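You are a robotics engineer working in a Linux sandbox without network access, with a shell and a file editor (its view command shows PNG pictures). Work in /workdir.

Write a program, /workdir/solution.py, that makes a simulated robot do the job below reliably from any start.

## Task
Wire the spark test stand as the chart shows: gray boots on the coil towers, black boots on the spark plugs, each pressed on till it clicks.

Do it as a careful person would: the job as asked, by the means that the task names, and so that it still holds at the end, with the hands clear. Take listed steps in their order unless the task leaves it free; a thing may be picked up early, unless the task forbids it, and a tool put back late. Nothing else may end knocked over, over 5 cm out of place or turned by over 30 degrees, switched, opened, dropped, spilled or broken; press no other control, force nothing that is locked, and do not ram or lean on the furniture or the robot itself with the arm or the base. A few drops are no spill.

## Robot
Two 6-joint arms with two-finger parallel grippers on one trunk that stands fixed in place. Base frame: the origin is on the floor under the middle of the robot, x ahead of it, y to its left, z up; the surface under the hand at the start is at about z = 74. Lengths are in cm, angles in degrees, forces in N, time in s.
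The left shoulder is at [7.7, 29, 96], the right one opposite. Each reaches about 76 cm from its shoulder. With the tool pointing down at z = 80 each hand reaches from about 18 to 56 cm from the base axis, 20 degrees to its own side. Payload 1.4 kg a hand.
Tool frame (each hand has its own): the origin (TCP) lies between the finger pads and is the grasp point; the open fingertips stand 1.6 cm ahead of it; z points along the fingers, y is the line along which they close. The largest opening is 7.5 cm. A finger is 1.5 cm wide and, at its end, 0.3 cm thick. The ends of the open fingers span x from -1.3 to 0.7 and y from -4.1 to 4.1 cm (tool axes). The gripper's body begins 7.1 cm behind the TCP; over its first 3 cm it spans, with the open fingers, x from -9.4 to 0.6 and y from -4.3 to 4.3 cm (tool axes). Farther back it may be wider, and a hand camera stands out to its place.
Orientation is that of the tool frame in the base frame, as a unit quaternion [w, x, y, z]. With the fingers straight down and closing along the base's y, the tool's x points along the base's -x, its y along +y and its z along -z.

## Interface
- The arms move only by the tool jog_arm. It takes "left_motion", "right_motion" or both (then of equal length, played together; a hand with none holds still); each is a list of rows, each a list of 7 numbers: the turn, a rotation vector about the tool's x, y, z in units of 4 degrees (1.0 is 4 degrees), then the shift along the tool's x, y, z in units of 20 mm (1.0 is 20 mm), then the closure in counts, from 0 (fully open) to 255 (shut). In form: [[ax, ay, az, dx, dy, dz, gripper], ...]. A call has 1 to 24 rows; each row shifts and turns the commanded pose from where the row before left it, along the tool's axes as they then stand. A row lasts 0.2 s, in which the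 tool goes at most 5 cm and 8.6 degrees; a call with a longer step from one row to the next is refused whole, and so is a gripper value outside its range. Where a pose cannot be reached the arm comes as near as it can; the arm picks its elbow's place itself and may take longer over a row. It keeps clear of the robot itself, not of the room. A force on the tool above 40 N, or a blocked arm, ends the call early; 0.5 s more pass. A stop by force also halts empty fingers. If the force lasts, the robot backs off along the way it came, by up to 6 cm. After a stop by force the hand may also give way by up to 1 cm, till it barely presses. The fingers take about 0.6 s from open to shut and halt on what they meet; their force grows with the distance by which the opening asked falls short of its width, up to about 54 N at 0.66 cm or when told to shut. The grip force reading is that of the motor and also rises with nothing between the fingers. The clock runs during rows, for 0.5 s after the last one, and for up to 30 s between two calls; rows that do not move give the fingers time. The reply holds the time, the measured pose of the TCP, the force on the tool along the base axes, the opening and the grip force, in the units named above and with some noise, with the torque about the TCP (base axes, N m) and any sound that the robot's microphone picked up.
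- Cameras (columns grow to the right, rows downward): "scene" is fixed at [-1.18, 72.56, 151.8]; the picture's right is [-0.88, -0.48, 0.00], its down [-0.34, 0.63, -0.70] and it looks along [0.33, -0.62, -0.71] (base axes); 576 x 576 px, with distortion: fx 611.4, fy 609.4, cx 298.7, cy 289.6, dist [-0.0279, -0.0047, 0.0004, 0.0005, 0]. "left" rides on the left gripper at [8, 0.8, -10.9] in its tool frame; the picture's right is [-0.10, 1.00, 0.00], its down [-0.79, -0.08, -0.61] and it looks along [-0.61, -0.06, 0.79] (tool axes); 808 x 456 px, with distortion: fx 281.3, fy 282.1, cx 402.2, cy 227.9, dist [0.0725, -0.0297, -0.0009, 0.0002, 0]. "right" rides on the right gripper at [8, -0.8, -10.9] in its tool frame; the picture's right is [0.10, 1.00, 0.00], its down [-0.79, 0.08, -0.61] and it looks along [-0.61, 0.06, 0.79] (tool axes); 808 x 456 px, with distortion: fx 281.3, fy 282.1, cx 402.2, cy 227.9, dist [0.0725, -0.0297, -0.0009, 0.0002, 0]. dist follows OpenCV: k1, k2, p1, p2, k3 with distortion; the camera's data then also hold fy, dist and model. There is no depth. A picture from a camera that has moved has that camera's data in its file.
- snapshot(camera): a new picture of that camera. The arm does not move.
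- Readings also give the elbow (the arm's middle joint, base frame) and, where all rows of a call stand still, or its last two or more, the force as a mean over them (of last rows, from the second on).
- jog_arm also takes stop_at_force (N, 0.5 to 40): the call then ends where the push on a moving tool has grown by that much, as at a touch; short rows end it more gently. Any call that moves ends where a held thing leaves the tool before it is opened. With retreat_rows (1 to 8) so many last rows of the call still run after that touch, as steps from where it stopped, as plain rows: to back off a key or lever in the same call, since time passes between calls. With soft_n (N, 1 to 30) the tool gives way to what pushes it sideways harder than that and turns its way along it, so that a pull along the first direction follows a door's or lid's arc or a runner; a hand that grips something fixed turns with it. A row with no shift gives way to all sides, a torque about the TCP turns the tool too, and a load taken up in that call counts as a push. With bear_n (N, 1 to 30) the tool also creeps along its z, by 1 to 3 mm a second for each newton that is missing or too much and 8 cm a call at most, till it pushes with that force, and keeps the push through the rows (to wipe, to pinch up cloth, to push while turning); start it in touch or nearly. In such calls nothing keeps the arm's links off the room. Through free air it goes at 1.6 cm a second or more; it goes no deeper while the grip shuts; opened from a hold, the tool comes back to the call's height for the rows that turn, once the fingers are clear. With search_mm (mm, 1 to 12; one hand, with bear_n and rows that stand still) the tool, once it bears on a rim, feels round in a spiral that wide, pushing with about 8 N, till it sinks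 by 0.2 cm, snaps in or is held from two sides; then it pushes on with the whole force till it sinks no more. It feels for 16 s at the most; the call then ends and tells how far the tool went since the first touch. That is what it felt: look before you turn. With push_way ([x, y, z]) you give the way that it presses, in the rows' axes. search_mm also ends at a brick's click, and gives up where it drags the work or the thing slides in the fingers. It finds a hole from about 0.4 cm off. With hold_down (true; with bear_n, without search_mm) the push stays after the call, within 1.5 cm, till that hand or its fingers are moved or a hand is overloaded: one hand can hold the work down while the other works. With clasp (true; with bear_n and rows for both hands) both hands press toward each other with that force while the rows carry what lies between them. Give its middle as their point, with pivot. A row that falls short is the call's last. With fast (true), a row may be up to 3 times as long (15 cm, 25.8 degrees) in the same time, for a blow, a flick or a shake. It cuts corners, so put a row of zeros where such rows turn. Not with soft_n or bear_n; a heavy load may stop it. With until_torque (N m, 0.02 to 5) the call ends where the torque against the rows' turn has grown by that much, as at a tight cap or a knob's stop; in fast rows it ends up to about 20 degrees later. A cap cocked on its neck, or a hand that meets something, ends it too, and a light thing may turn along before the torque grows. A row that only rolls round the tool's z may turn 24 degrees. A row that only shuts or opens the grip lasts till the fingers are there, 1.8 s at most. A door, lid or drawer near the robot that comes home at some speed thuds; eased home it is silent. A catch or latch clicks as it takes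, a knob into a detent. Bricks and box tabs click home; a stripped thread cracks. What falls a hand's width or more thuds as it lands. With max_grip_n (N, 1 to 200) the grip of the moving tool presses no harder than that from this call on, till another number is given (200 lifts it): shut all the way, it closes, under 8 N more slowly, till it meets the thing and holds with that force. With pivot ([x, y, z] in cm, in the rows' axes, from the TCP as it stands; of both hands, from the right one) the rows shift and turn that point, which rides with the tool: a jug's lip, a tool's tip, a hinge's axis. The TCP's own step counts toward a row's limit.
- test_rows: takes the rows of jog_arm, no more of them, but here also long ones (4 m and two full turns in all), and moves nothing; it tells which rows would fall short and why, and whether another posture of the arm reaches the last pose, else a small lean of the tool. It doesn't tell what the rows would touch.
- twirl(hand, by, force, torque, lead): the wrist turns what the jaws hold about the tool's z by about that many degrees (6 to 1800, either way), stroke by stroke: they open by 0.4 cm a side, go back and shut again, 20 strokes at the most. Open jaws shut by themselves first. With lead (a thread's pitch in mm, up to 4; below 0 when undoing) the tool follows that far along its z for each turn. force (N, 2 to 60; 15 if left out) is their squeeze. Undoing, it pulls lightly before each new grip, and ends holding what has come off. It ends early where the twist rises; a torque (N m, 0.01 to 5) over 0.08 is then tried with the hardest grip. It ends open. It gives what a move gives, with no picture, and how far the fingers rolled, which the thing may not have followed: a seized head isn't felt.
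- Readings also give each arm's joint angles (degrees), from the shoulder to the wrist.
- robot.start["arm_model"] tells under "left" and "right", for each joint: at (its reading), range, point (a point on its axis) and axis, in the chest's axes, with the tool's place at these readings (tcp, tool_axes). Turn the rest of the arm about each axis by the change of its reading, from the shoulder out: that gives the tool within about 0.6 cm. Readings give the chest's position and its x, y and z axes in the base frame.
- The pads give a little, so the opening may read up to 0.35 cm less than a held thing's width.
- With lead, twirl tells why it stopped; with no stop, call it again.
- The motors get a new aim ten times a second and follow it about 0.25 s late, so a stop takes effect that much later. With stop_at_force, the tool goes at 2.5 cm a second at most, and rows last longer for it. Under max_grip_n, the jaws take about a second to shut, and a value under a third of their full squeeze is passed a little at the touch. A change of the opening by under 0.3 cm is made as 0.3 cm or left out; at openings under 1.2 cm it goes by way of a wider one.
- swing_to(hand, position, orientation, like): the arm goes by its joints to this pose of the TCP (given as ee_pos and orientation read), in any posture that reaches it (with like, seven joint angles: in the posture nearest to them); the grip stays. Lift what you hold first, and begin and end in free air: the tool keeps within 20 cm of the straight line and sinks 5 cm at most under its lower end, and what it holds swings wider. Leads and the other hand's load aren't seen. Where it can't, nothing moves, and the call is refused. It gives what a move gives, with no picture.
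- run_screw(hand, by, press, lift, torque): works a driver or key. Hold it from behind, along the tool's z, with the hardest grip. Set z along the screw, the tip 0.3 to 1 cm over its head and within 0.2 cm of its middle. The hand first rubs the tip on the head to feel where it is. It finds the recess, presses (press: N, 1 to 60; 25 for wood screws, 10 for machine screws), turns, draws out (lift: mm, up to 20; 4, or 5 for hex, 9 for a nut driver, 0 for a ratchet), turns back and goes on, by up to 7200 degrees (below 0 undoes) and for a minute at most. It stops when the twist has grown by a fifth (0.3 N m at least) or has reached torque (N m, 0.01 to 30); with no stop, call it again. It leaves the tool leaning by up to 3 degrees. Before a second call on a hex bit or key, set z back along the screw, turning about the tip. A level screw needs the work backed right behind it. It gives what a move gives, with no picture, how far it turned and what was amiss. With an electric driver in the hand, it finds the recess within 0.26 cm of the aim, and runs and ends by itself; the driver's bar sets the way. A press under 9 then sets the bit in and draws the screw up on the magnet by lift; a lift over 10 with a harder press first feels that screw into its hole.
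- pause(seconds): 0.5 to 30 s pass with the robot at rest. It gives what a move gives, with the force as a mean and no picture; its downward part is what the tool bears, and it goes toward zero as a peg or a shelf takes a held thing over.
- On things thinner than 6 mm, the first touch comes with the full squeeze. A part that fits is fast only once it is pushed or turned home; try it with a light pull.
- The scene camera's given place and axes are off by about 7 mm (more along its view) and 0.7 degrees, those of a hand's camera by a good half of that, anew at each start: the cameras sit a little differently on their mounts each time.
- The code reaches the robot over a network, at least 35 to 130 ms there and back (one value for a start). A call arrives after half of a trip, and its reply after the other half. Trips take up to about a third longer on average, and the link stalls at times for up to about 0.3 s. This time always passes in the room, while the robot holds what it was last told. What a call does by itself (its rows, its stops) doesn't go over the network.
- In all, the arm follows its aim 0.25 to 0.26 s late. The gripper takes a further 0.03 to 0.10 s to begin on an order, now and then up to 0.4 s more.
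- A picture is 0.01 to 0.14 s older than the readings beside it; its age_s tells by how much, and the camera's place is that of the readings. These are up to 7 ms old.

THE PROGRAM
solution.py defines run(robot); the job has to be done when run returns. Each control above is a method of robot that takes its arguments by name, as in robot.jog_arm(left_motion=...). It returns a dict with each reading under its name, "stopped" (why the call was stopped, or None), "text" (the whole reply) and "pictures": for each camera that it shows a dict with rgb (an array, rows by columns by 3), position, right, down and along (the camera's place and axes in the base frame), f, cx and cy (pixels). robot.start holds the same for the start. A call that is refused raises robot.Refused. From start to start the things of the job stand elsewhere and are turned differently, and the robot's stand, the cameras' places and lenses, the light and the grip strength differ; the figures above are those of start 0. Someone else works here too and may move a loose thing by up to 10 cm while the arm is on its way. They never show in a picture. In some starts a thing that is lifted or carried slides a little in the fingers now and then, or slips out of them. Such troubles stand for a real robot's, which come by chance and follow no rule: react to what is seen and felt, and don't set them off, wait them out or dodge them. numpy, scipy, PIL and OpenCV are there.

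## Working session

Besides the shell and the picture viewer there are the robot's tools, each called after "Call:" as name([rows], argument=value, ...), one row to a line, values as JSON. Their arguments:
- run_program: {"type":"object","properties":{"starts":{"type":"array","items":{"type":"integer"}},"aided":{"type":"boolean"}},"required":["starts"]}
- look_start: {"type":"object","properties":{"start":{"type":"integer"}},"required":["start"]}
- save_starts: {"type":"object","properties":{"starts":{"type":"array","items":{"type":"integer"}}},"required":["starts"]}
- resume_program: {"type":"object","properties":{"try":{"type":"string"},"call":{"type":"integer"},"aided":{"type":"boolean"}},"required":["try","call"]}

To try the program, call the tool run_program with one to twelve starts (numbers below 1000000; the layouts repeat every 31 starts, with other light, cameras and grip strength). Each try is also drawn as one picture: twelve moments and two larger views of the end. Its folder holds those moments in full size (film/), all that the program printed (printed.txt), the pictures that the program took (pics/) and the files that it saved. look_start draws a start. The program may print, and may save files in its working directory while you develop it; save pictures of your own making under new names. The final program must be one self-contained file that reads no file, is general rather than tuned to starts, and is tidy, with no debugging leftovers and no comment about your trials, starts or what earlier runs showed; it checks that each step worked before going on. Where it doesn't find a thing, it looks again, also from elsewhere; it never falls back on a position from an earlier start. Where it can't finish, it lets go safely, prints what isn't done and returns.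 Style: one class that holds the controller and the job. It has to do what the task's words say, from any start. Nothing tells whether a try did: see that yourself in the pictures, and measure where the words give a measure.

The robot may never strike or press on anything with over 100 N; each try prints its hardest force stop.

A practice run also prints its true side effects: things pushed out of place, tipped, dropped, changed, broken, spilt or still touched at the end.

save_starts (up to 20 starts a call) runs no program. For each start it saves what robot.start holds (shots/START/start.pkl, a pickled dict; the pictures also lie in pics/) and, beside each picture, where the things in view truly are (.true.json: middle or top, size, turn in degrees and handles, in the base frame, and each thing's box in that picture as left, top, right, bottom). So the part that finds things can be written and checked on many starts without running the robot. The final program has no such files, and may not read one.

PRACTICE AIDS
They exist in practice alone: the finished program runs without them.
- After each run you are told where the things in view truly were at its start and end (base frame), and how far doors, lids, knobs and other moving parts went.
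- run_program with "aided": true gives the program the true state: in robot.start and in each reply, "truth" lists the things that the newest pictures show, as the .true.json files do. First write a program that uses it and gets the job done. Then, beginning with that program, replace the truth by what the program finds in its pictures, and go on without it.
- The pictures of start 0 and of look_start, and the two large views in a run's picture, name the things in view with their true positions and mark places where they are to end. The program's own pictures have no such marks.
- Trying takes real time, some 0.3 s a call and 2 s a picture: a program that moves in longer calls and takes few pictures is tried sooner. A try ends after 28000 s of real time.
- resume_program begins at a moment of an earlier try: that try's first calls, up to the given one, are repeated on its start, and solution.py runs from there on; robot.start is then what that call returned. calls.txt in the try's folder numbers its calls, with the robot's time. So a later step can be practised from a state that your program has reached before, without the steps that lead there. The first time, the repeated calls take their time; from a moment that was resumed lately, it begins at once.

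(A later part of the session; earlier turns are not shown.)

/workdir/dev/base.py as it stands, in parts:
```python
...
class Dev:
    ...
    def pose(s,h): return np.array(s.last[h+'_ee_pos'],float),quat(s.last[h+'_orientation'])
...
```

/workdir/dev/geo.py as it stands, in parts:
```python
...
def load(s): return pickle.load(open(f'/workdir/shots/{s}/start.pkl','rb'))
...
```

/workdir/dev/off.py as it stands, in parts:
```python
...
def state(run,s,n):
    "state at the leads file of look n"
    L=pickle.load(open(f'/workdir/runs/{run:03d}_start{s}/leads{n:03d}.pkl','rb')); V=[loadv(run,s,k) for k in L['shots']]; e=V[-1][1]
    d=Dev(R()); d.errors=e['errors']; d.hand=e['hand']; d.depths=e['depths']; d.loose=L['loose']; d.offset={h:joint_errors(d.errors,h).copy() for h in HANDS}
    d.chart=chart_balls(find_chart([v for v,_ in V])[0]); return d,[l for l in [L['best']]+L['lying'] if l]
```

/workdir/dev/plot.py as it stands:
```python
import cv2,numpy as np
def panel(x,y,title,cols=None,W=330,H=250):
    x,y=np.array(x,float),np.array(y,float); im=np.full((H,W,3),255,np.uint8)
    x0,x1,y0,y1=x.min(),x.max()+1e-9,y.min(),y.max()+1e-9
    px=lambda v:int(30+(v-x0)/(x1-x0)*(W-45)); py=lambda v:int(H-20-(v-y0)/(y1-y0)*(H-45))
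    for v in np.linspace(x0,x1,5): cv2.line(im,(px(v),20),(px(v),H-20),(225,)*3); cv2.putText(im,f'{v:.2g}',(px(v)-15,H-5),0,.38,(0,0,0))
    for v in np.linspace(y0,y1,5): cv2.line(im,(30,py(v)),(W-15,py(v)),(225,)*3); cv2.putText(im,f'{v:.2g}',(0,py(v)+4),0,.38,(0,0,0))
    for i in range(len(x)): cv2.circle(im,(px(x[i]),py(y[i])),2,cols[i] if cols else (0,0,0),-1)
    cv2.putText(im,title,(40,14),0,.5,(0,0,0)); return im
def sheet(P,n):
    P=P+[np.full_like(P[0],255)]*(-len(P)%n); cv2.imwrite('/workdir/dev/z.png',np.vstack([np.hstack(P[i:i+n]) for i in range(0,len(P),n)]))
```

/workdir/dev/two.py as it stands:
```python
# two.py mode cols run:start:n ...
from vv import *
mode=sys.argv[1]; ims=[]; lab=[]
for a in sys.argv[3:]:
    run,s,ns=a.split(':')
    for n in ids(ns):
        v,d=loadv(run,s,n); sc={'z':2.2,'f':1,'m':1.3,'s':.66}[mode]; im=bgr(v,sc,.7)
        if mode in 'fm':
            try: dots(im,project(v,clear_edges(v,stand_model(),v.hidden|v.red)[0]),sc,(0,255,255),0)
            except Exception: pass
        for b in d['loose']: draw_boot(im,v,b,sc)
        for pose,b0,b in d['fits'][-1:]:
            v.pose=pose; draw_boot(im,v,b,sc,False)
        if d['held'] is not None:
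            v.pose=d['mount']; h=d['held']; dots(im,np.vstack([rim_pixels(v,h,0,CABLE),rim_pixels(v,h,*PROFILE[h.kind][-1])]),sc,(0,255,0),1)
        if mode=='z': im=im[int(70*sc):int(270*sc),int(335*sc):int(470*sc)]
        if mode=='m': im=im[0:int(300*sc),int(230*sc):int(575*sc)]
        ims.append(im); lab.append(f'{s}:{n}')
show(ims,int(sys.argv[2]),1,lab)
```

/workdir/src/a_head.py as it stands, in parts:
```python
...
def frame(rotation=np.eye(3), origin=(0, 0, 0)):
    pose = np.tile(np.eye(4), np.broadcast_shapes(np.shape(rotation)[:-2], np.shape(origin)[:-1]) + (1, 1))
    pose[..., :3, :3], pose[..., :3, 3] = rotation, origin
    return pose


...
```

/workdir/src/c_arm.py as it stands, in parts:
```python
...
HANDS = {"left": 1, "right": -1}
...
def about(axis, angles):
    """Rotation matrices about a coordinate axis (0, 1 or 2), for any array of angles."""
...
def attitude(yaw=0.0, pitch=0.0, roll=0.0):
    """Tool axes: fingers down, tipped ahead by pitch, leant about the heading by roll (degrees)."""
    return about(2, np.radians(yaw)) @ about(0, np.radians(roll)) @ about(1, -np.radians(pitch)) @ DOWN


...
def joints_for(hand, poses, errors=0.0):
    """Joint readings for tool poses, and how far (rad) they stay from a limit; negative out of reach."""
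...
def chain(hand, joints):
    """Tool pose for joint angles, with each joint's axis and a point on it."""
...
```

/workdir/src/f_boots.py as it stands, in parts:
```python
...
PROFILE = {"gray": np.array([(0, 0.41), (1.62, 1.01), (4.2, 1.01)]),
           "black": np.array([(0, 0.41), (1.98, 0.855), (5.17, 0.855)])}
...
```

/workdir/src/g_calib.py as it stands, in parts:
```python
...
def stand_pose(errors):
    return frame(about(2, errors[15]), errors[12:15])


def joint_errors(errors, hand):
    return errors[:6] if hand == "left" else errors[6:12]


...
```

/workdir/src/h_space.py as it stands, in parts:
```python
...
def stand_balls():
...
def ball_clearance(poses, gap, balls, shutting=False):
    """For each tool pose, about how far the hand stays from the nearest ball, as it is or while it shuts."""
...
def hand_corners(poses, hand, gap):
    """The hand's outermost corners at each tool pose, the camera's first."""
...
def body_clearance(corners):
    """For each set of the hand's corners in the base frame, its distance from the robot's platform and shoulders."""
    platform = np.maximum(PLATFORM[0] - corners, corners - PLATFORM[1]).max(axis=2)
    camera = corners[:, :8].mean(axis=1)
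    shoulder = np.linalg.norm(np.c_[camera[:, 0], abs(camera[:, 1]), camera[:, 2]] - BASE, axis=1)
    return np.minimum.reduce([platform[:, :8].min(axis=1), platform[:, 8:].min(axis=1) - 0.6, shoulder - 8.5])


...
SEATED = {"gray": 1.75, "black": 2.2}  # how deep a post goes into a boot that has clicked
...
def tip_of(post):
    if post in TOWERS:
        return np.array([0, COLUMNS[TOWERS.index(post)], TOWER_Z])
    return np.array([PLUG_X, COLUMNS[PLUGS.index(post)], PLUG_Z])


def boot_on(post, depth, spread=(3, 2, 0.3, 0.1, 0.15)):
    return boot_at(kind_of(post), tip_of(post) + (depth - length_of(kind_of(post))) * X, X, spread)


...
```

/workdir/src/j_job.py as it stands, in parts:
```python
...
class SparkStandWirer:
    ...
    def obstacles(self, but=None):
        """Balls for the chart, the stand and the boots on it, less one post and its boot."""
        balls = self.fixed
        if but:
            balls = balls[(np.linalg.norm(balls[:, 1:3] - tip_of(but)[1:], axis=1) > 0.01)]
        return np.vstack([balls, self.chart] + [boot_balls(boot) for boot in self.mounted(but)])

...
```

View /workdir/dev/z.png

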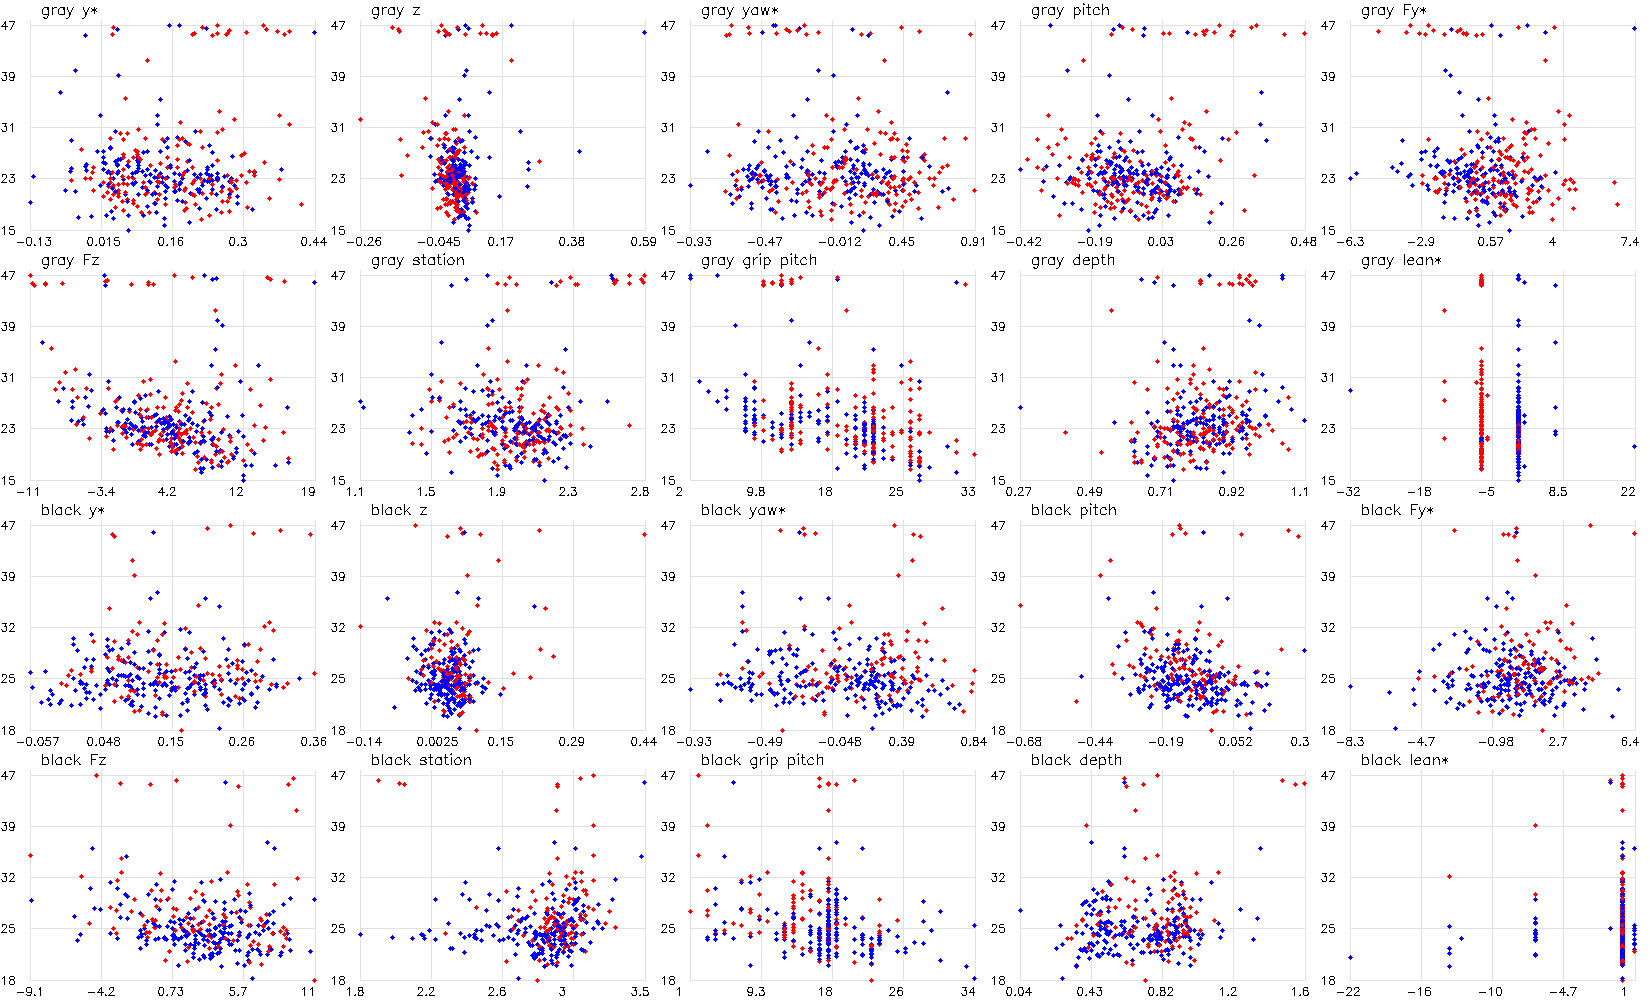

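```bash
cd /workdir; cat > dev/t62.py <<'EOF'
exec(open('/workdir/dev/off.py').read())
sys.path.insert(0,'/workdir/dev')
from plot import *
S=pickle.load(open('/workdir/dev/slides.pkl','rb')); B=stand_balls(); PN=[]
for kind,P in (('gray','ABCDEFGH'),('black','12345678')):
    T=[c for c in S if c['post'] in P]
    y=np.array([c['rows'][c['k']][0] if c['end']=='snap' else (45 if c['end']=='stop' else 49)+np.random.rand()*2 for c in T]); C=[]
    for c in T:
        g=frame(attitude(0,c['held'][1]),c['held'][0]); post=c['post']
        on=boot_on(post,SEATED[kind]).pose@frame(about(0,np.radians(c['look'][3])))@g
        balls=B[np.linalg.norm(B[:,1:3]-tip_of(post)[1:],axis=1)>.01]
        C.append(ball_clearance(on[None],2*PROFILE[kind][-1,1]-.1,balls)[0]); c['clr']=C[-1]
    PN.append(panel(C,y,kind+' clearance',[(0,0,255) if c['look'][1]=='l' else (255,0,0) for c in T],700,450))
    for c,f in zip(T,y):
        if f>35: print(c['run'],c['s'],c['s']%31,c['post'],c['n'],c['look'],c['held'],c['end'],round(c['rows'][c['k']][0]),'clr',round(c['clr'],2),'max',round(max(r[1] for r in c['rows']),2),'Fz',c['rows'][max(c['k']-2,0)][7:9])
sheet(PN,2)
EOF
python dev/t62.py
```

```text
29 105 12 A 0 (264, 'l', -0.0, -7.0, 17.0) (array([ 1.84, -0.01,  0.83]), 16.0) snap 35 clr 0.8 max 2.86 Fz [ -2.7 -12.8]
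29 44 13 F 0 (61, 'r', 0.0, 0.0, 23.0) (array([ 2.14, -0.  ,  0.8 ]), 22.0) none 9 clr 0.78 max 0.12 Fz [0.3 4.4]
29 46 15 H 0 (131, 'r', 0.0, 0.0, 23.0) (array([ 2.27, -0.02,  0.78]), 23.0) none 11 clr 0.69 max 0.44 Fz [0.4 6.4]
29 46 15 C 0 (166, 'l', 0.0, -7.0, 8.0) (array([ 2.28, -0.01,  0.89]), 8.0) none 9 clr -0.48 max -0.1 Fz [2.  3.3]
29 90 28 E 0 (40, 'r', 1.0, -7.0, 17.0) (array([ 1.1 , -0.08,  0.27]), 17.0) none 9 clr 1.19 max 0.28 Fz [ 3.  -0.1]
29 90 28 C 0 (145, 'l', 0.0, -7.0, 11.0) (array([ 2.26, -0.  ,  0.99]), 10.0) stop 31 clr -0.17 max 1.54 Fz [-1.   2.1]
29 90 28 C 1 (146, 'l', 0.0, -7.0, 10.0) (array([ 2.24, -0.  ,  0.98]), 10.0) stop 35 clr -0.17 max 2.2 Fz [-5.7 -4.2]
31 315 5 B 0 (157, 'l', -1.0, -14.0, 28.0) (array([1.86, 0.03, 0.49]), 27.0) none 10 clr 0.89 max 0.45 Fz [2.6 6.9]
31 315 5 B 1 (159, 'l', -0.0, -14.0, 19.0) (array([1.95, 0.02, 0.55]), 19.0) snap 41 clr 0.6 max 1.68 Fz [ 0.9 13.6]
31 337 27 F 0 (61, 'r', 0.0, -0.0, 2.0) (array([ 2.57, -0.02,  1.07]), 2.0) stop 19 clr -0.08 max 1.25 Fz [-11.4   8.5]
31 337 27 F 1 (62, 'r', 0.0, -0.0, 2.0) (array([ 2.56, -0.02,  1.07]), 2.0) stop 23 clr -0.08 max 1.48 Fz [-5.1 -2.9]
31 337 27 F 2 (63, 'r', 0.0, -0.0, 3.0) (array([ 2.53, -0.02,  1.06]), 4.0) none 11 clr 0.02 max 0.05 Fz [-0.8 -1. ]
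33 438 4 G 0 (85, 'r', 0.0, -0.0, 7.0) (array([1.83, 0.  , 1.  ]), 7.0) snap 39 clr 0.55 max 1.86 Fz [ 4.9 10.6]
33 438 4 H 0 (108, 'r', -0.0, -0.0, 13.0) (array([1.86, 0.02, 0.97]), 13.0) snap 40 clr 0.81 max 2.01 Fz [ 0.2 12.2]
33 453 19 B 0 (150, 'l', 0.0, -7.0, 32.0) (array([ 2.  , -0.  ,  0.88]), 32.0) stop 36 clr 1.13 max 1.9 Fz [2.2 4.2]
33 456 22 G 0 (95, 'r', -0.0, -0.0, 6.0) (array([ 1.83, -0.01,  0.85]), 5.0) stop 38 clr 0.22 max 1.69 Fz [-3.8  9.6]
33 459 25 C 0 (127, 'l', -0.0, -7.0, 10.0) (array([1.94, 0.01, 0.92]), 10.0) stop 29 clr 0.04 max 1.81 Fz [-8.9  2.7]
33 459 25 C 1 (128, 'l', -0.0, -7.0, 10.0) (array([1.89, 0.01, 0.91]), 11.0) stop 38 clr 0.38 max 2.21 Fz [-6.1 -4.4]
33 461 27 H 0 (122, 'r', 0.0, -0.0, 23.0) (array([ 2.29, -0.01,  0.74]), 22.0) snap 35 clr 0.63 max 2.07 Fz [-1. 15.]
34 466 1 G 0 (74, 'r', -0.0, -0.0, 18.0) (array([ 1.71, -0.03,  0.64]), 18.0) stop 39 clr 0.98 max 1.77 Fz [-0.2 11.6]
34 470 5 B 0 (159, 'l', -1.0, -7.0, 18.0) (array([1.96, 0.03, 0.69]), 18.0) stop 40 clr 0.68 max 1.47 Fz [ 3.  18.1]
34 475 10 A 0 (208, 'l', -0.0, -7.0, 22.0) (array([ 2.24, -0.  ,  0.85]), 22.0) none 11 clr 0.66 max 0.23 Fz [ 2.9 -0.1]
34 475 10 A 1 (210, 'l', -0.0, -7.0, 22.0) (array([ 2.24, -0.  ,  0.85]), 22.0) none 11 clr 0.66 max 0.14 Fz [0.5 1.5]
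34 493 28 H 0 (118, 'r', 1.0, -7.0, 12.0) (array([ 1.62, -0.02,  0.74]), 12.0) stop 29 clr 0.71 max 1.88 Fz [-3.7 -3.2]
34 493 28 H 1 (119, 'r', 0.0, -7.0, 12.0) (array([ 1.56, -0.03,  0.71]), 15.0) snap 36 clr 0.9 max 2.68 Fz [ -1.  -14.1]
34 493 28 C 0 (157, 'l', -0.0, -7.0, 11.0) (array([2.75, 0.02, 0.97]), 11.0) stop 27 clr -0.35 max 1.29 Fz [-4.3  7. ]
34 493 28 C 1 (158, 'l', -0.0, -7.0, 11.0) (array([2.76, 0.02, 0.97]), 12.0) stop 34 clr -0.15 max 2.12 Fz [ -5.4 -14.1]
34 493 28 C 2 (159, 'l', -0.0, -7.0, 12.0) (array([2.74, 0.02, 0.96]), 13.0) stop 24 clr -0.01 max 2.23 Fz [ 1.7 14.8]
34 493 28 C 3 (160, 'l', -0.0, -7.0, 14.0) (array([2.74, 0.03, 0.96]), 13.0) none 10 clr -0.01 max 0.36 Fz [-3.2 -1.7]
34 493 28 C 4 (161, 'l', -0.0, -7.0, 13.0) (array([2.74, 0.03, 0.96]), 13.0) none 11 clr -0.01 max 0.42 Fz [0.7 5.2]
34 493 28 C 0 (170, 'l', -0.0, -7.0, 12.0) (array([2.67, 0.01, 0.94]), 12.0) stop 31 clr -0.11 max 2.06 Fz [-6.7  5.7]
34 493 28 C 1 (171, 'l', -0.0, -7.0, 13.0) (array([2.67, 0.02, 0.94]), 13.0) stop 36 clr 0.04 max 2.18 Fz [ -5.4 -11. ]
34 493 28 B 0 (200, 'l', -0.0, -7.0, 11.0) (array([2.36, 0.01, 0.95]), 12.0) stop 34 clr 0.23 max 2.05 Fz [-1.2  0.6]
34 493 28 B 1 (201, 'l', -0.0, -7.0, 11.0) (array([2.35, 0.02, 0.95]), 12.0) stop 31 clr 0.24 max 1.89 Fz [ -5.4 -10.3]
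34 493 28 B 2 (202, 'l', 0.0, -7.0, 12.0) (array([2.32, 0.02, 0.94]), 14.0) stop 36 clr 0.33 max 2.12 Fz [ 5.2 15.1]
34 493 28 B 0 (230, 'l', -0.0, -7.0, 11.0) (array([2.59, 0.01, 0.82]), 12.0) stop 30 clr -0.22 max 1.41 Fz [-2.6  4.5]
34 493 28 B 1 (231, 'l', -0.0, -7.0, 12.0) (array([2.58, 0.02, 0.82]), 12.0) stop 29 clr -0.21 max 1.85 Fz [ -5.6 -10.1]
34 493 28 B 2 (232, 'l', -0.0, -7.0, 11.0) (array([2.58, 0.02, 0.82]), 13.0) stop 17 clr 0.07 max 1.54 Fz [-4.6 14.8]
34 493 28 B 3 (233, 'l', -1.0, -7.0, 13.0) (array([2.58, 0.02, 0.82]), 13.0) none 10 clr 0.07 max 0.3 Fz [1.9 0.3]
34 493 28 B 4 (234, 'l', -0.0, -7.0, 12.0) (array([2.56, 0.03, 0.82]), 12.0) none 9 clr -0.19 max 0.4 Fz [ 1.1 10.3]
34 494 29 F 0 (59, 'r', 2.0, -1.0, 35.0) (array([ 1.42, -0.12,  1.63]), 34.0) none 2 clr 1.31 max 3.58 Fz [-1.1  1.3]
34 494 29 F 1 (65, 'r', 1.0, 0.0, 34.0) (array([ 1.41, -0.11,  1.62]), 34.0) none 20 clr 1.33 max 3.21 Fz [ 1.1 17. ]
34 494 29 F 2 (69, 'r', 2.0, -0.0, 33.0) (array([ 1.41, -0.12,  1.62]), 34.0) none 29 clr 1.33 max 3.34 Fz [-2.1 29.1]
34 494 29 F 0 (78, 'r', 0.0, -0.0, 35.0) (array([ 1.75, -0.05,  0.49]), 34.0) none 9 clr 1.4 max 0.0 Fz [ 0.4 -0.5]
34 494 29 F 1 (79, 'r', 0.0, -0.0, 34.0) (array([ 1.77, -0.06,  0.5 ]), 34.0) none 11 clr 1.38 max -0.05 Fz [ 0.1 -2. ]
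34 494 29 F 2 (80, 'r', 0.0, -0.0, 34.0) (array([ 1.75, -0.06,  0.49]), 34.0) none 9 clr 1.4 max -0.07 Fz [ 0.1 -4.6]
34 494 29 F 3 (81, 'r', -0.0, -0.0, 34.0) (array([ 1.76, -0.06,  0.49]), 34.0) none 9 clr 1.39 max -0.02 Fz [0.3 1.4]
34 494 29 F 4 (82, 'r', 0.0, 0.0, 34.0) (array([ 1.75, -0.05,  0.49]), 34.0) none 9 clr 1.4 max -0.04 Fz [-1.2 -0.1]
34 494 29 F 0 (92, 'r', 0.0, -0.0, 31.0) (array([ 2.18, -0.05,  0.66]), 30.0) none 10 clr 0.92 max 0.35 Fz [1.1 0.3]
34 494 29 F 1 (93, 'r', 1.0, 0.0, 31.0) (array([ 2.19, -0.05,  0.66]), 31.0) none 10 clr 0.93 max 0.21 Fz [-0.5 -1.4]
34 494 29 F 2 (94, 'r', 0.0, -0.0, 31.0) (array([ 2.21, -0.05,  0.67]), 31.0) none 10 clr 0.92 max 0.23 Fz [ 2.8 -2.6]
34 494 29 F 3 (95, 'r', 1.0, -1.0, 32.0) (array([ 2.21, -0.05,  0.68]), 31.0) stop 20 clr 0.91 max 2.05 Fz [-4.  20.3]
34 494 29 B 0 (203, 'l', -0.0, -7.0, 26.0) (array([ 2.15, -0.  ,  0.72]), 26.0) none 11 clr 0.79 max -0.52 Fz [4.3 0.2]
34 494 29 B 1 (204, 'l', 0.0, -7.0, 26.0) (array([ 2.15, -0.  ,  0.72]), 26.0) none 9 clr 0.79 max -0.26 Fz [-0.4  9.7]
34 494 29 B 2 (205, 'l', 0.0, -7.0, 26.0) (array([ 2.15, -0.  ,  0.72]), 26.0) none 9 clr 0.79 max -0.44 Fz [-1.8  2.3]
34 494 29 B 3 (206, 'l', 0.0, -7.0, 26.0) (array([ 2.15, -0.  ,  0.72]), 26.0) none 12 clr 0.79 max 0.13 Fz [0.1 3.6]
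34 494 29 B 4 (208, 'l', -0.0, -7.0, 26.0) (array([ 2.15, -0.  ,  0.72]), 26.0) none 9 clr 0.79 max -0.37 Fz [0.7 2.6]
29 44 13 3 0 (197, 'l', 1.0, -0.0, 2.0) (array([ 3.15, -0.07,  0.79]), 2.0) stop 23 clr 1.57 max 1.88 Fz [ 5.6 -5.3]
29 44 13 3 1 (198, 'l', 1.0, -0.0, 2.0) (array([ 3.15, -0.06,  0.79]), 2.0) snap 35 clr 1.57 max 2.86 Fz [-2.5 -7.9]
29 46 15 6 0 (147, 'r', 1.0, -0.0, 18.0) (array([ 2.92, -0.05,  0.43]), 18.0) snap 37 clr 2.12 max 2.69 Fz [0.3 8.1]
29 90 28 1 0 (200, 'l', -0.0, -0.0, 17.0) (array([ 3.07, -0.  ,  0.61]), 16.0) stop 37 clr 1.65 max 2.32 Fz [1.3 8.5]
31 310 0 1 0 (191, 'l', -1.0, 0.0, 16.0) (array([2.93, 0.01, 0.67]), 17.0) snap 42 clr 1.69 max 2.12 Fz [ 1.1 13.3]
31 337 27 8 0 (128, 'r', 0.0, 0.0, 16.0) (array([ 3.04, -0.  ,  0.61]), 16.0) snap 36 clr 1.67 max 2.55 Fz [-2.8  8.1]
33 436 2 8 0 (106, 'r', 1.0, -1.0, 22.0) (array([ 2.59, -0.08,  1.35]), 21.0) snap 36 clr 2.24 max 3.44 Fz [ 0.4 -6.7]
33 461 27 2 0 (186, 'l', -1.0, -7.0, 6.0) (array([3.15, 0.02, 0.4 ]), 3.0) snap 39 clr 1.24 max 2.58 Fz [1.4 6.5]
34 465 0 1 0 (176, 'l', -1.0, -0.0, 17.0) (array([2.94, 0.02, 0.71]), 17.0) stop 38 clr 1.68 max 1.95 Fz [ 0.4 14.2]
34 484 19 3 0 (189, 'l', 1.0, -0.0, 18.0) (array([ 2.01, -0.08,  1.59]), 17.0) stop 39 clr 2.17 max 1.77 Fz [ 2.6 -1.3]
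34 484 19 3 1 (190, 'l', 1.0, -1.0, 17.0) (array([1.89, 0.07, 1.47]), 20.0) stop 39 clr 2.17 max 1.79 Fz [3.1 0.2]
34 484 19 3 2 (191, 'l', -0.0, 0.0, 20.0) (array([2.02, 0.05, 1.53]), 18.0) none 28 clr 2.2 max 3.24 Fz [-7.3 -7.4]
34 484 19 3 3 (192, 'l', -0.0, 0.0, 18.0) (array([2.04, 0.  , 1.54]), 18.0) stop 39 clr 2.24 max 1.79 Fz [ 5.4 -1.5]
34 484 19 3 4 (193, 'l', 1.0, -0.0, 17.0) (array([2.03, 0.02, 1.54]), 17.0) none 28 clr 2.23 max 3.26 Fz [-2.1 -2.1]
34 486 21 1 0 (196, 'l', 0.0, -0.0, 16.0) (array([ 2.94, -0.02,  0.62]), 16.0) stop 38 clr 1.74 max 1.89 Fz [1.7 8.6]
34 494 29 6 0 (165, 'r', 1.0, 1.0, 6.0) (array([ 3.45, -0.04,  0.61]), 6.0) stop 38 clr 1.42 max 2.17 Fz [2.1 7.2]
34 494 29 6 1 (167, 'r', 0.0, -0.0, 6.0) (array([ 3.43, -0.03,  0.61]), 5.0) snap 35 clr 1.41 max 2.86 Fz [ 2.5 -2.1]
```

View /workdir/dev/z.png

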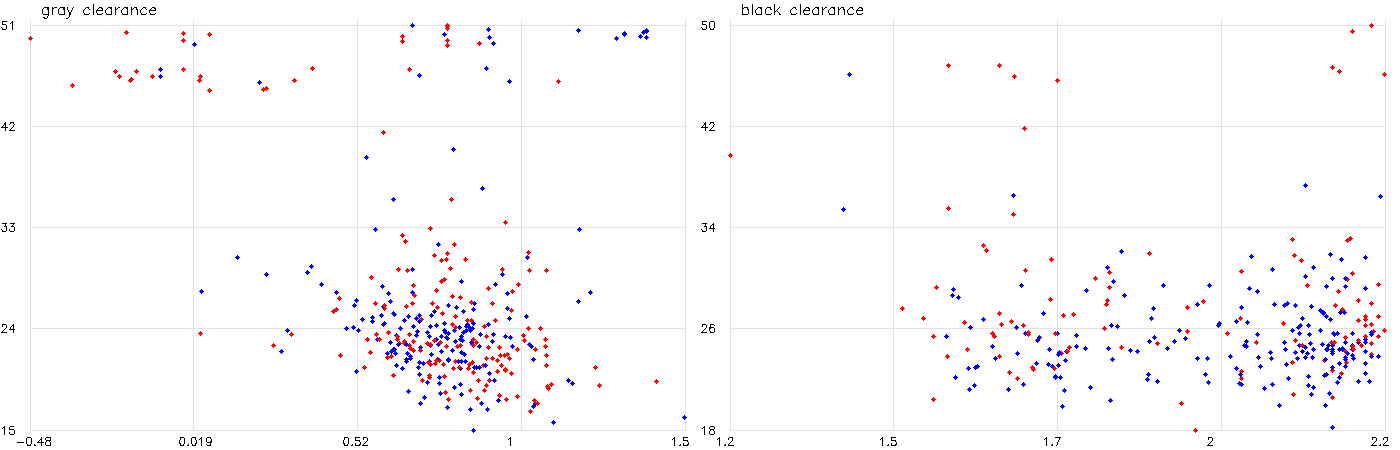

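```bash
cd /workdir; cat > dev/t63.py <<'EOF'
exec(open('/workdir/dev/off.py').read())
W=lambda *a:None
run,s,n,post=int(sys.argv[1]),int(sys.argv[2]),int(sys.argv[3]),sys.argv[4]
d,L=state(run,s,n); hand=d.hand; print(d.errors[12:], np.degrees(joint_errors(d.errors,hand)))
balls=d.obstacles(post); fixed=d.fixed[np.linalg.norm(d.fixed[:,1:3]-tip_of(post)[1:],axis=1)>.01]
def body(T):
    based=stand_pose(d.errors)@T; q,room=joints_for(hand,based,joint_errors(d.errors,hand)); read=chain(hand,q)[0]
    return [body_clearance(hand_corners(frame(A[:3,:3],read[:3,3])[None],hand,1.9))[0] for A in (based,read)]+[room]
for lean in (0,-7):
  for depth in (.7,1.):
    print('lean',lean,'depth',depth)
    for pitch in (1,5,9,13,17,22,27,32):
        row=[]
        for shift in (-.9,-.6,-.3,0,.3):
            ax=attitude(0,pitch); g=frame(ax,(2.7+shift)*X-ax@[-.2,0,depth]); r=frame(about(0,np.radians(lean*HANDS[hand])))
            on=boot_on(post,1.75).pose@r@g; off=boot_on(post,-1.3).pose@r@g
            b=body(off); row.append(f"{b[0]:5.2f}/{b[1]:5.2f} h{ball_clearance(on[None],1.92,fixed)[0]:5.2f} n{ball_clearance(on[None],3.2,balls)[0]:5.2f}")
        print(f'{pitch:3d}',' | '.join(row))
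EOF
python dev/t63.py 34 493 152 C
```

```text
[30.35  5.34 73.85  0.06] [-3.23  0.75  0.77  3.92 -0.54 -0.8 ]
lean 0 depth 0.7
  1  2.81/ 1.95 h-0.09 n-0.89 |  2.81/ 1.95 h-0.09 n-0.89 |  2.81/ 1.95 h-0.09 n-0.89 |  2.82/ 1.97 h-0.25 n-0.89 |  2.86/ 2.06 h-0.44 n-0.89
  5  2.23/ 1.34 h 0.17 n-0.86 |  2.23/ 1.34 h 0.17 n-0.86 |  2.23/ 1.34 h 0.15 n-0.87 |  2.23/ 1.34 h-0.08 n-0.87 |  2.24/ 1.44 h-0.31 n-0.87
  9  1.59/ 0.69 h 0.54 n-0.74 |  1.59/ 0.69 h 0.52 n-0.76 |  1.60/ 0.69 h 0.33 n-0.78 |  1.60/ 0.69 h 0.09 n-0.80 |  1.60/ 0.78 h-0.15 n-0.82
 13  0.90/-0.01 h 1.01 n-0.43 |  0.91/-0.01 h 0.75 n-0.50 |  0.91/-0.01 h 0.50 n-0.59 |  0.91/ 0.03 h 0.25 n-0.62 |  0.92/ 0.13 h 0.00 n-0.65
 17  0.17/-0.74 h 1.20 n-0.33 |  0.17/-0.74 h 0.94 n-0.33 |  0.18/-0.74 h 0.67 n-0.34 |  0.18/-0.66 h 0.41 n-0.37 |  0.19/-0.42 h 0.15 n-0.47
 22 -0.82/-1.71 h 1.40 n-0.30 | -0.81/-1.71 h 1.15 n-0.32 | -0.81/-1.64 h 0.88 n-0.33 | -0.80/-1.35 h 0.61 n-0.33 | -0.61/-1.04 h 0.33 n-0.34
 27 -1.87/-2.33 h 1.63 n-0.18 | -1.86/-2.33 h 1.35 n-0.24 | -1.85/-2.20 h 1.07 n-0.29 | -1.55/-1.89 h 0.79 n-0.32 | -1.24/-1.84 h 0.51 n-0.33
 32 -2.15/-1.96 h 1.81 n-0.03 | -2.16/-1.96 h 1.53 n-0.10 | -2.17/-1.95 h 1.24 n-0.17 | -2.09/-1.95 h 0.96 n-0.24 | -2.08/-1.95 h 0.67 n-0.31
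lean 0 depth 1.0
  1  3.11/ 2.25 h 0.10 n-0.87 |  3.11/ 2.25 h-0.07 n-0.87 |  3.12/ 2.25 h-0.07 n-0.87 |  3.12/ 2.25 h-0.08 n-0.87 |  3.12/ 2.26 h-0.30 n-0.87
  5  2.53/ 1.64 h 0.30 n-0.80 |  2.53/ 1.64 h 0.28 n-0.81 |  2.53/ 1.64 h 0.27 n-0.82 |  2.54/ 1.64 h 0.10 n-0.83 |  2.54/ 1.64 h-0.13 n-0.84
  9  1.89/ 0.99 h 0.98 n-0.61 |  1.89/ 0.99 h 0.72 n-0.63 |  1.90/ 0.99 h 0.51 n-0.65 |  1.90/ 0.99 h 0.27 n-0.67 |  1.90/ 0.99 h 0.03 n-0.69
 13  1.20/ 0.29 h 1.20 n-0.32 |  1.20/ 0.29 h 0.94 n-0.33 |  1.21/ 0.29 h 0.69 n-0.46 |  1.21/ 0.29 h 0.44 n-0.49 |  1.21/ 0.29 h 0.18 n-0.52
 17  0.46/-0.45 h 1.39 n-0.28 |  0.46/-0.45 h 1.13 n-0.32 |  0.46/-0.45 h 0.87 n-0.32 |  0.47/-0.45 h 0.60 n-0.33 |  0.47/-0.37 h 0.34 n-0.33
 22 -0.54/-1.43 h 1.62 n-0.17 | -0.53/-1.43 h 1.34 n-0.22 | -0.53/-1.43 h 1.07 n-0.27 | -0.52/-1.36 h 0.80 n-0.32 | -0.52/-1.16 h 0.53 n-0.32
 27 -1.60/-2.47 h 1.82 n-0.05 | -1.59/-2.47 h 1.54 n-0.11 | -1.59/-2.35 h 1.26 n-0.17 | -1.58/-2.04 h 0.98 n-0.22 | -1.38/-1.72 h 0.70 n-0.28
 32 -2.41/-2.22 h 1.91 n 0.10 | -2.42/-2.22 h 1.72 n 0.03 | -2.43/-2.21 h 1.44 n-0.04 | -2.26/-2.21 h 1.15 n-0.11 | -1.95/-2.21 h 0.86 n-0.18
lean -7 depth 0.7
  1  2.60/ 1.67 h-0.72 n-1.35 |  2.60/ 1.67 h-0.94 n-1.35 |  2.60/ 1.73 h-0.94 n-1.35 |  2.66/ 2.04 h-0.94 n-1.37 |  2.90/ 2.10 h-0.94 n-1.58
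  5  2.05/ 1.07 h-0.69 n-1.16 |  2.05/ 1.07 h-0.69 n-1.19 |  2.05/ 1.07 h-0.69 n-1.33 |  2.05/ 1.35 h-0.70 n-1.34 |  2.22/ 1.47 h-0.70 n-1.34
  9  1.44/ 0.44 h-0.27 n-0.27 |  1.45/ 0.44 h-0.49 n-0.56 |  1.45/ 0.44 h-0.50 n-0.84 |  1.45/ 0.71 h-0.64 n-1.13 |  1.52/ 0.82 h-0.67 n-1.14
 13  0.79/-0.24 h 0.89 n 0.48 |  0.79/-0.24 h 0.64 n 0.45 |  0.79/-0.20 h 0.38 n 0.35 |  0.80/ 0.10 h 0.05 n 0.05 |  0.85/ 0.18 h-0.29 n-0.29
 17  0.09/-0.96 h 1.06 n 0.59 |  0.09/-0.96 h 0.83 n 0.55 |  0.09/-0.76 h 0.57 n 0.51 |  0.10/-0.59 h 0.31 n 0.31 |  0.23/-0.37 h 0.09 n 0.06
 22 -0.86/-1.91 h 1.25 n 0.69 | -0.85/-1.70 h 1.06 n 0.64 | -0.85/-1.55 h 0.79 n 0.59 | -0.79/-1.29 h 0.52 n 0.49 | -0.57/-0.98 h 0.27 n 0.25
 27 -1.87/-2.45 h 1.37 n 0.80 | -1.86/-2.45 h 1.23 n 0.74 | -1.74/-2.14 h 1.00 n 0.68 | -1.51/-2.05 h 0.72 n 0.63 | -1.19/-2.05 h 0.44 n 0.44
 32 -2.23/-2.07 h 1.59 n 0.95 | -2.24/-2.06 h 1.43 n 0.87 | -2.24/-2.06 h 1.18 n 0.80 | -2.08/-2.06 h 0.91 n 0.73 | -2.07/-2.05 h 0.63 n 0.61
lean -7 depth 1.0
  1  2.90/ 1.97 h-0.71 n-1.35 |  2.90/ 1.97 h-0.75 n-1.35 |  2.90/ 1.97 h-0.94 n-1.35 |  2.90/ 2.03 h-0.94 n-1.35 |  2.96/ 2.33 h-0.94 n-1.42
  5  2.35/ 1.37 h-0.51 n-0.93 |  2.35/ 1.37 h-0.67 n-1.15 |  2.35/ 1.37 h-0.68 n-1.15 |  2.35/ 1.37 h-0.68 n-1.27 |  2.35/ 1.63 h-0.68 n-1.32
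  9  1.74/ 0.73 h 0.29 n 0.29 |  1.74/ 0.73 h-0.01 n-0.01 |  1.74/ 0.73 h-0.32 n-0.32 |  1.75/ 0.73 h-0.41 n-0.62 |  1.75/ 0.96 h-0.43 n-0.92
 13  1.08/ 0.05 h 1.06 n 0.62 |  1.08/ 0.05 h 0.82 n 0.59 |  1.09/ 0.05 h 0.57 n 0.53 |  1.09/ 0.05 h 0.32 n 0.32 |  1.09/ 0.34 h 0.11 n 0.07
 17  0.37/-0.67 h 1.24 n 0.72 |  0.38/-0.67 h 1.02 n 0.68 |  0.38/-0.68 h 0.76 n 0.64 |  0.38/-0.55 h 0.49 n 0.46 |  0.39/-0.31 h 0.27 n 0.23
 22 -0.58/-1.63 h 1.43 n 0.82 | -0.57/-1.63 h 1.23 n 0.77 | -0.57/-1.51 h 0.98 n 0.72 | -0.57/-1.27 h 0.71 n 0.67 | -0.56/-1.10 h 0.44 n 0.44
 27 -1.60/-2.36 h 1.65 n 0.94 | -1.60/-2.35 h 1.45 n 0.88 | -1.59/-2.29 h 1.18 n 0.82 | -1.57/-1.97 h 0.92 n 0.75 | -1.34/-1.78 h 0.64 n 0.61
 32 -2.48/-2.33 h 1.79 n 1.08 | -2.49/-2.32 h 1.61 n 1.01 | -2.50/-2.32 h 1.38 n 0.94 | -2.21/-2.31 h 1.11 n 0.86 | -1.90/-2.31 h 0.82 n 0.79
```

```bash
cd /workdir; grep -n "NOTE\|!!\|== op\|# LAY\|# DRAW\|# PINCH look\|held \|squeeze" runs/034_start494/log.txt | grep -v "snap\|swing" | cut -c1-130 | sed -n '22,75p'; cd dev; python two.py m 4 34:494:55,56,57,58,59,65,77,78,92,202,203,205
```

```text
288:    held moved 0.90 grip [ 1.94 -0.08  0.69] y1 l-0 p7 mouth [-0.82 -5.93  4.56] 
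292:    held moved 1.04 grip [ 1.78 -0.09  1.15] y1 l-0 p19 mouth [-0.64 -6.02  2.89] 
295:    held moved 1.23 grip [ 1.41 -0.1   1.62] y1 l-1 p34 mouth [-0.82 -5.96  2.63] 
298:    held moved 0.01 grip [ 1.42 -0.12  1.63] y1 l-1 p34 mouth [-0.53 -5.77  3.69] 
322:      !! call 273 None ["right hand out of reach, approached as far as the arm can: row 1 (row 1: the arm would meet the robot
325:      !! call 275 None ["right hand out of reach, approached as far as the arm can: row 1 (row 1: the arm would meet the robot
327:      !! call 276 None ["right hand out of reach, approached as far as the arm can: row 1 (row 1: the arm would meet the robot
330:    held moved 0.01 grip [ 1.42 -0.11  1.62] y1 l-1 p34 mouth [ 2.44 -5.69  3.59] 
331:      !! call 278 None ["right hand out of reach, approached as far as the arm can: row 1 (row 1: the arm would meet the robot
334:    held moved 0.00 grip [ 1.41 -0.11  1.62] y1 l-1 p34 mouth [ 2.44 -5.69  3.59] 
335:      !! call 280 None ["right hand out of reach, approached as far as the arm can: row 1 (row 1: the arm would meet the robot
338:    held moved 0.00 grip [ 1.41 -0.11  1.62] y1 l-1 p34 mouth [ 2.44 -5.69  3.59] 
339:      !! call 282 None ["right hand out of reach, approached as far as the arm can: row 1 (row 1: the arm would meet the robot
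341:      !! call 283 None ["right hand out of reach, approached as far as the arm can: row 1 (row 1: the arm would meet the robot
344:    held moved 0.00 grip [ 1.41 -0.11  1.62] y1 l-1 p34 mouth [ 2.43 -5.69  3.6 ] 
345:      !! call 285 None ["right hand out of reach, approached as far as the arm can: row 1 (row 1: the arm would meet the robot
348:    held moved 0.00 grip [ 1.41 -0.11  1.62] y1 l-1 p34 mouth [ 2.43 -5.69  3.61] 
349:      !! call 287 None ["right hand out of reach, approached as far as the arm can: row 1 (row 1: the arm would meet the robot
352:    held moved 0.00 grip [ 1.41 -0.11  1.62] y1 l-1 p34 mouth [ 2.43 -5.69  3.61] 
367:      !! call 301 None ["right hand out of reach, approached as far as the arm can: row 2 (row 2: the arm would meet the robot
370:      !! call 303 None ["right hand out of reach, approached as far as the arm can: row 1 (row 1: the arm would meet the robot
372:      !! call 304 None ["right hand out of reach, approached as far as the arm can: row 1 (row 1: the arm would meet the robot
375:    held moved 0.01 grip [ 1.41 -0.11  1.62] y1 l-1 p34 mouth [ 2.28 -5.87  3.41] 
376:      !! call 306 None ["right hand out of reach, approached as far as the arm can: row 1 (row 1: the arm would meet the robot
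379:    held moved 0.00 grip [ 1.41 -0.12  1.62] y1 l-1 p34 mouth [ 2.27 -5.87  3.41] 
380:      !! call 308 None ["right hand out of reach, approached as far as the arm can: row 1 (row 1: the arm would meet the robot
383:    held moved 0.00 grip [ 1.41 -0.12  1.62] y1 l-1 p34 mouth [ 2.28 -5.87  3.41] 
384:      !! call 310 None ["right hand out of reach, approached as far as the arm can: row 1 (row 1: the arm would meet the robot
386:      !! call 311 None ["right hand out of reach, approached as far as the arm can: row 1 (row 1: the arm would meet the robot
389:    held moved 0.00 grip [ 1.41 -0.12  1.62] y1 l-1 p34 mouth [ 2.27 -5.87  3.41] 
407:      !! call 328 None ["right hand out of reach, approached as far as the arm can: row 2 (row 2: the arm would meet the robot
410:    # NOTE c329 look 69 the boot wouldn't go on
411:      !! call 330 None ["right hand out of reach, approached as far as the arm can: row 1 (row 1: the arm would meet the robot
412:      !! call 332 None ["right hand out of reach, approached as far as the arm can: row 1 (row 1: the arm would meet the robot
415:== op 6 F->F c333 t472 real 961
440:    squeeze gap 1.26 50.0
448:    held moved 0.24 grip [ 1.8  -0.03  0.52] y0 l-0 p35 mouth [-0.04 -6.02  4.29] 
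452:    held moved 0.12 grip [ 1.75 -0.05  0.49] y0 l-0 p34 mouth [-0.46 -6.14  3.72] 
467:    held moved 0.04 grip [ 1.77 -0.06  0.5 ] y0 l-0 p34 mouth [-0.7  -5.88  3.91] 
483:    held moved 0.05 grip [ 1.75 -0.06  0.49] y0 l-0 p34 mouth [-0.58 -6.01  3.63] 
498:    held moved 0.02 grip [ 1.76 -0.06  0.49] y0 l-0 p34 mouth [-0.58 -6.1   4.21] 
513:    held moved 0.02 grip [ 1.75 -0.05  0.49] y0 l-0 p34 mouth [-0.54 -5.94  3.42] 
525:    # NOTE c424 look 82 the boot wouldn't go on
526:      !! call 425 None ["right hand out of reach, approached as far as the arm can: row 2 (row 2: the arm would meet the robot
527:      !! call 427 None ["right hand out of reach, approached as far as the arm can: row 1 (row 1: the arm would meet the robot
529:      !! call 428 None ["right hand out of reach, approached as far as the arm can: row 1 (row 1: the arm would meet the robot
531:== op 7 F->F c428 t590 real 1144
556:    squeeze gap 1.26 49.7
564:    held moved 0.40 grip [ 2.18 -0.04  0.66] y0 l-0 p30 mouth [-1.32 -6.07  3.41] 
568:    held moved 0.00 grip [ 2.18 -0.05  0.66] y0 l-0 p30 mouth [-0.78 -5.83  3.79] 
571:    held moved 0.00 grip [ 2.18 -0.05  0.66] y0 l-0 p30 mouth [-0.48 -6.12  3.69] 
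587:    held moved 0.03 grip [ 2.19 -0.05  0.66] y0 l-0 p31 mouth [-0.72 -5.91  3.97] 
603:    held moved 0.04 grip [ 2.21 -0.05  0.67] y0 l-0 p31 mouth [-0.55 -5.97  3.56] 
619:    held moved 0.00 grip [ 2.21 -0.05  0.68] y0 l-0 p31 mouth [-0.64 -5.97  4.11] 
```

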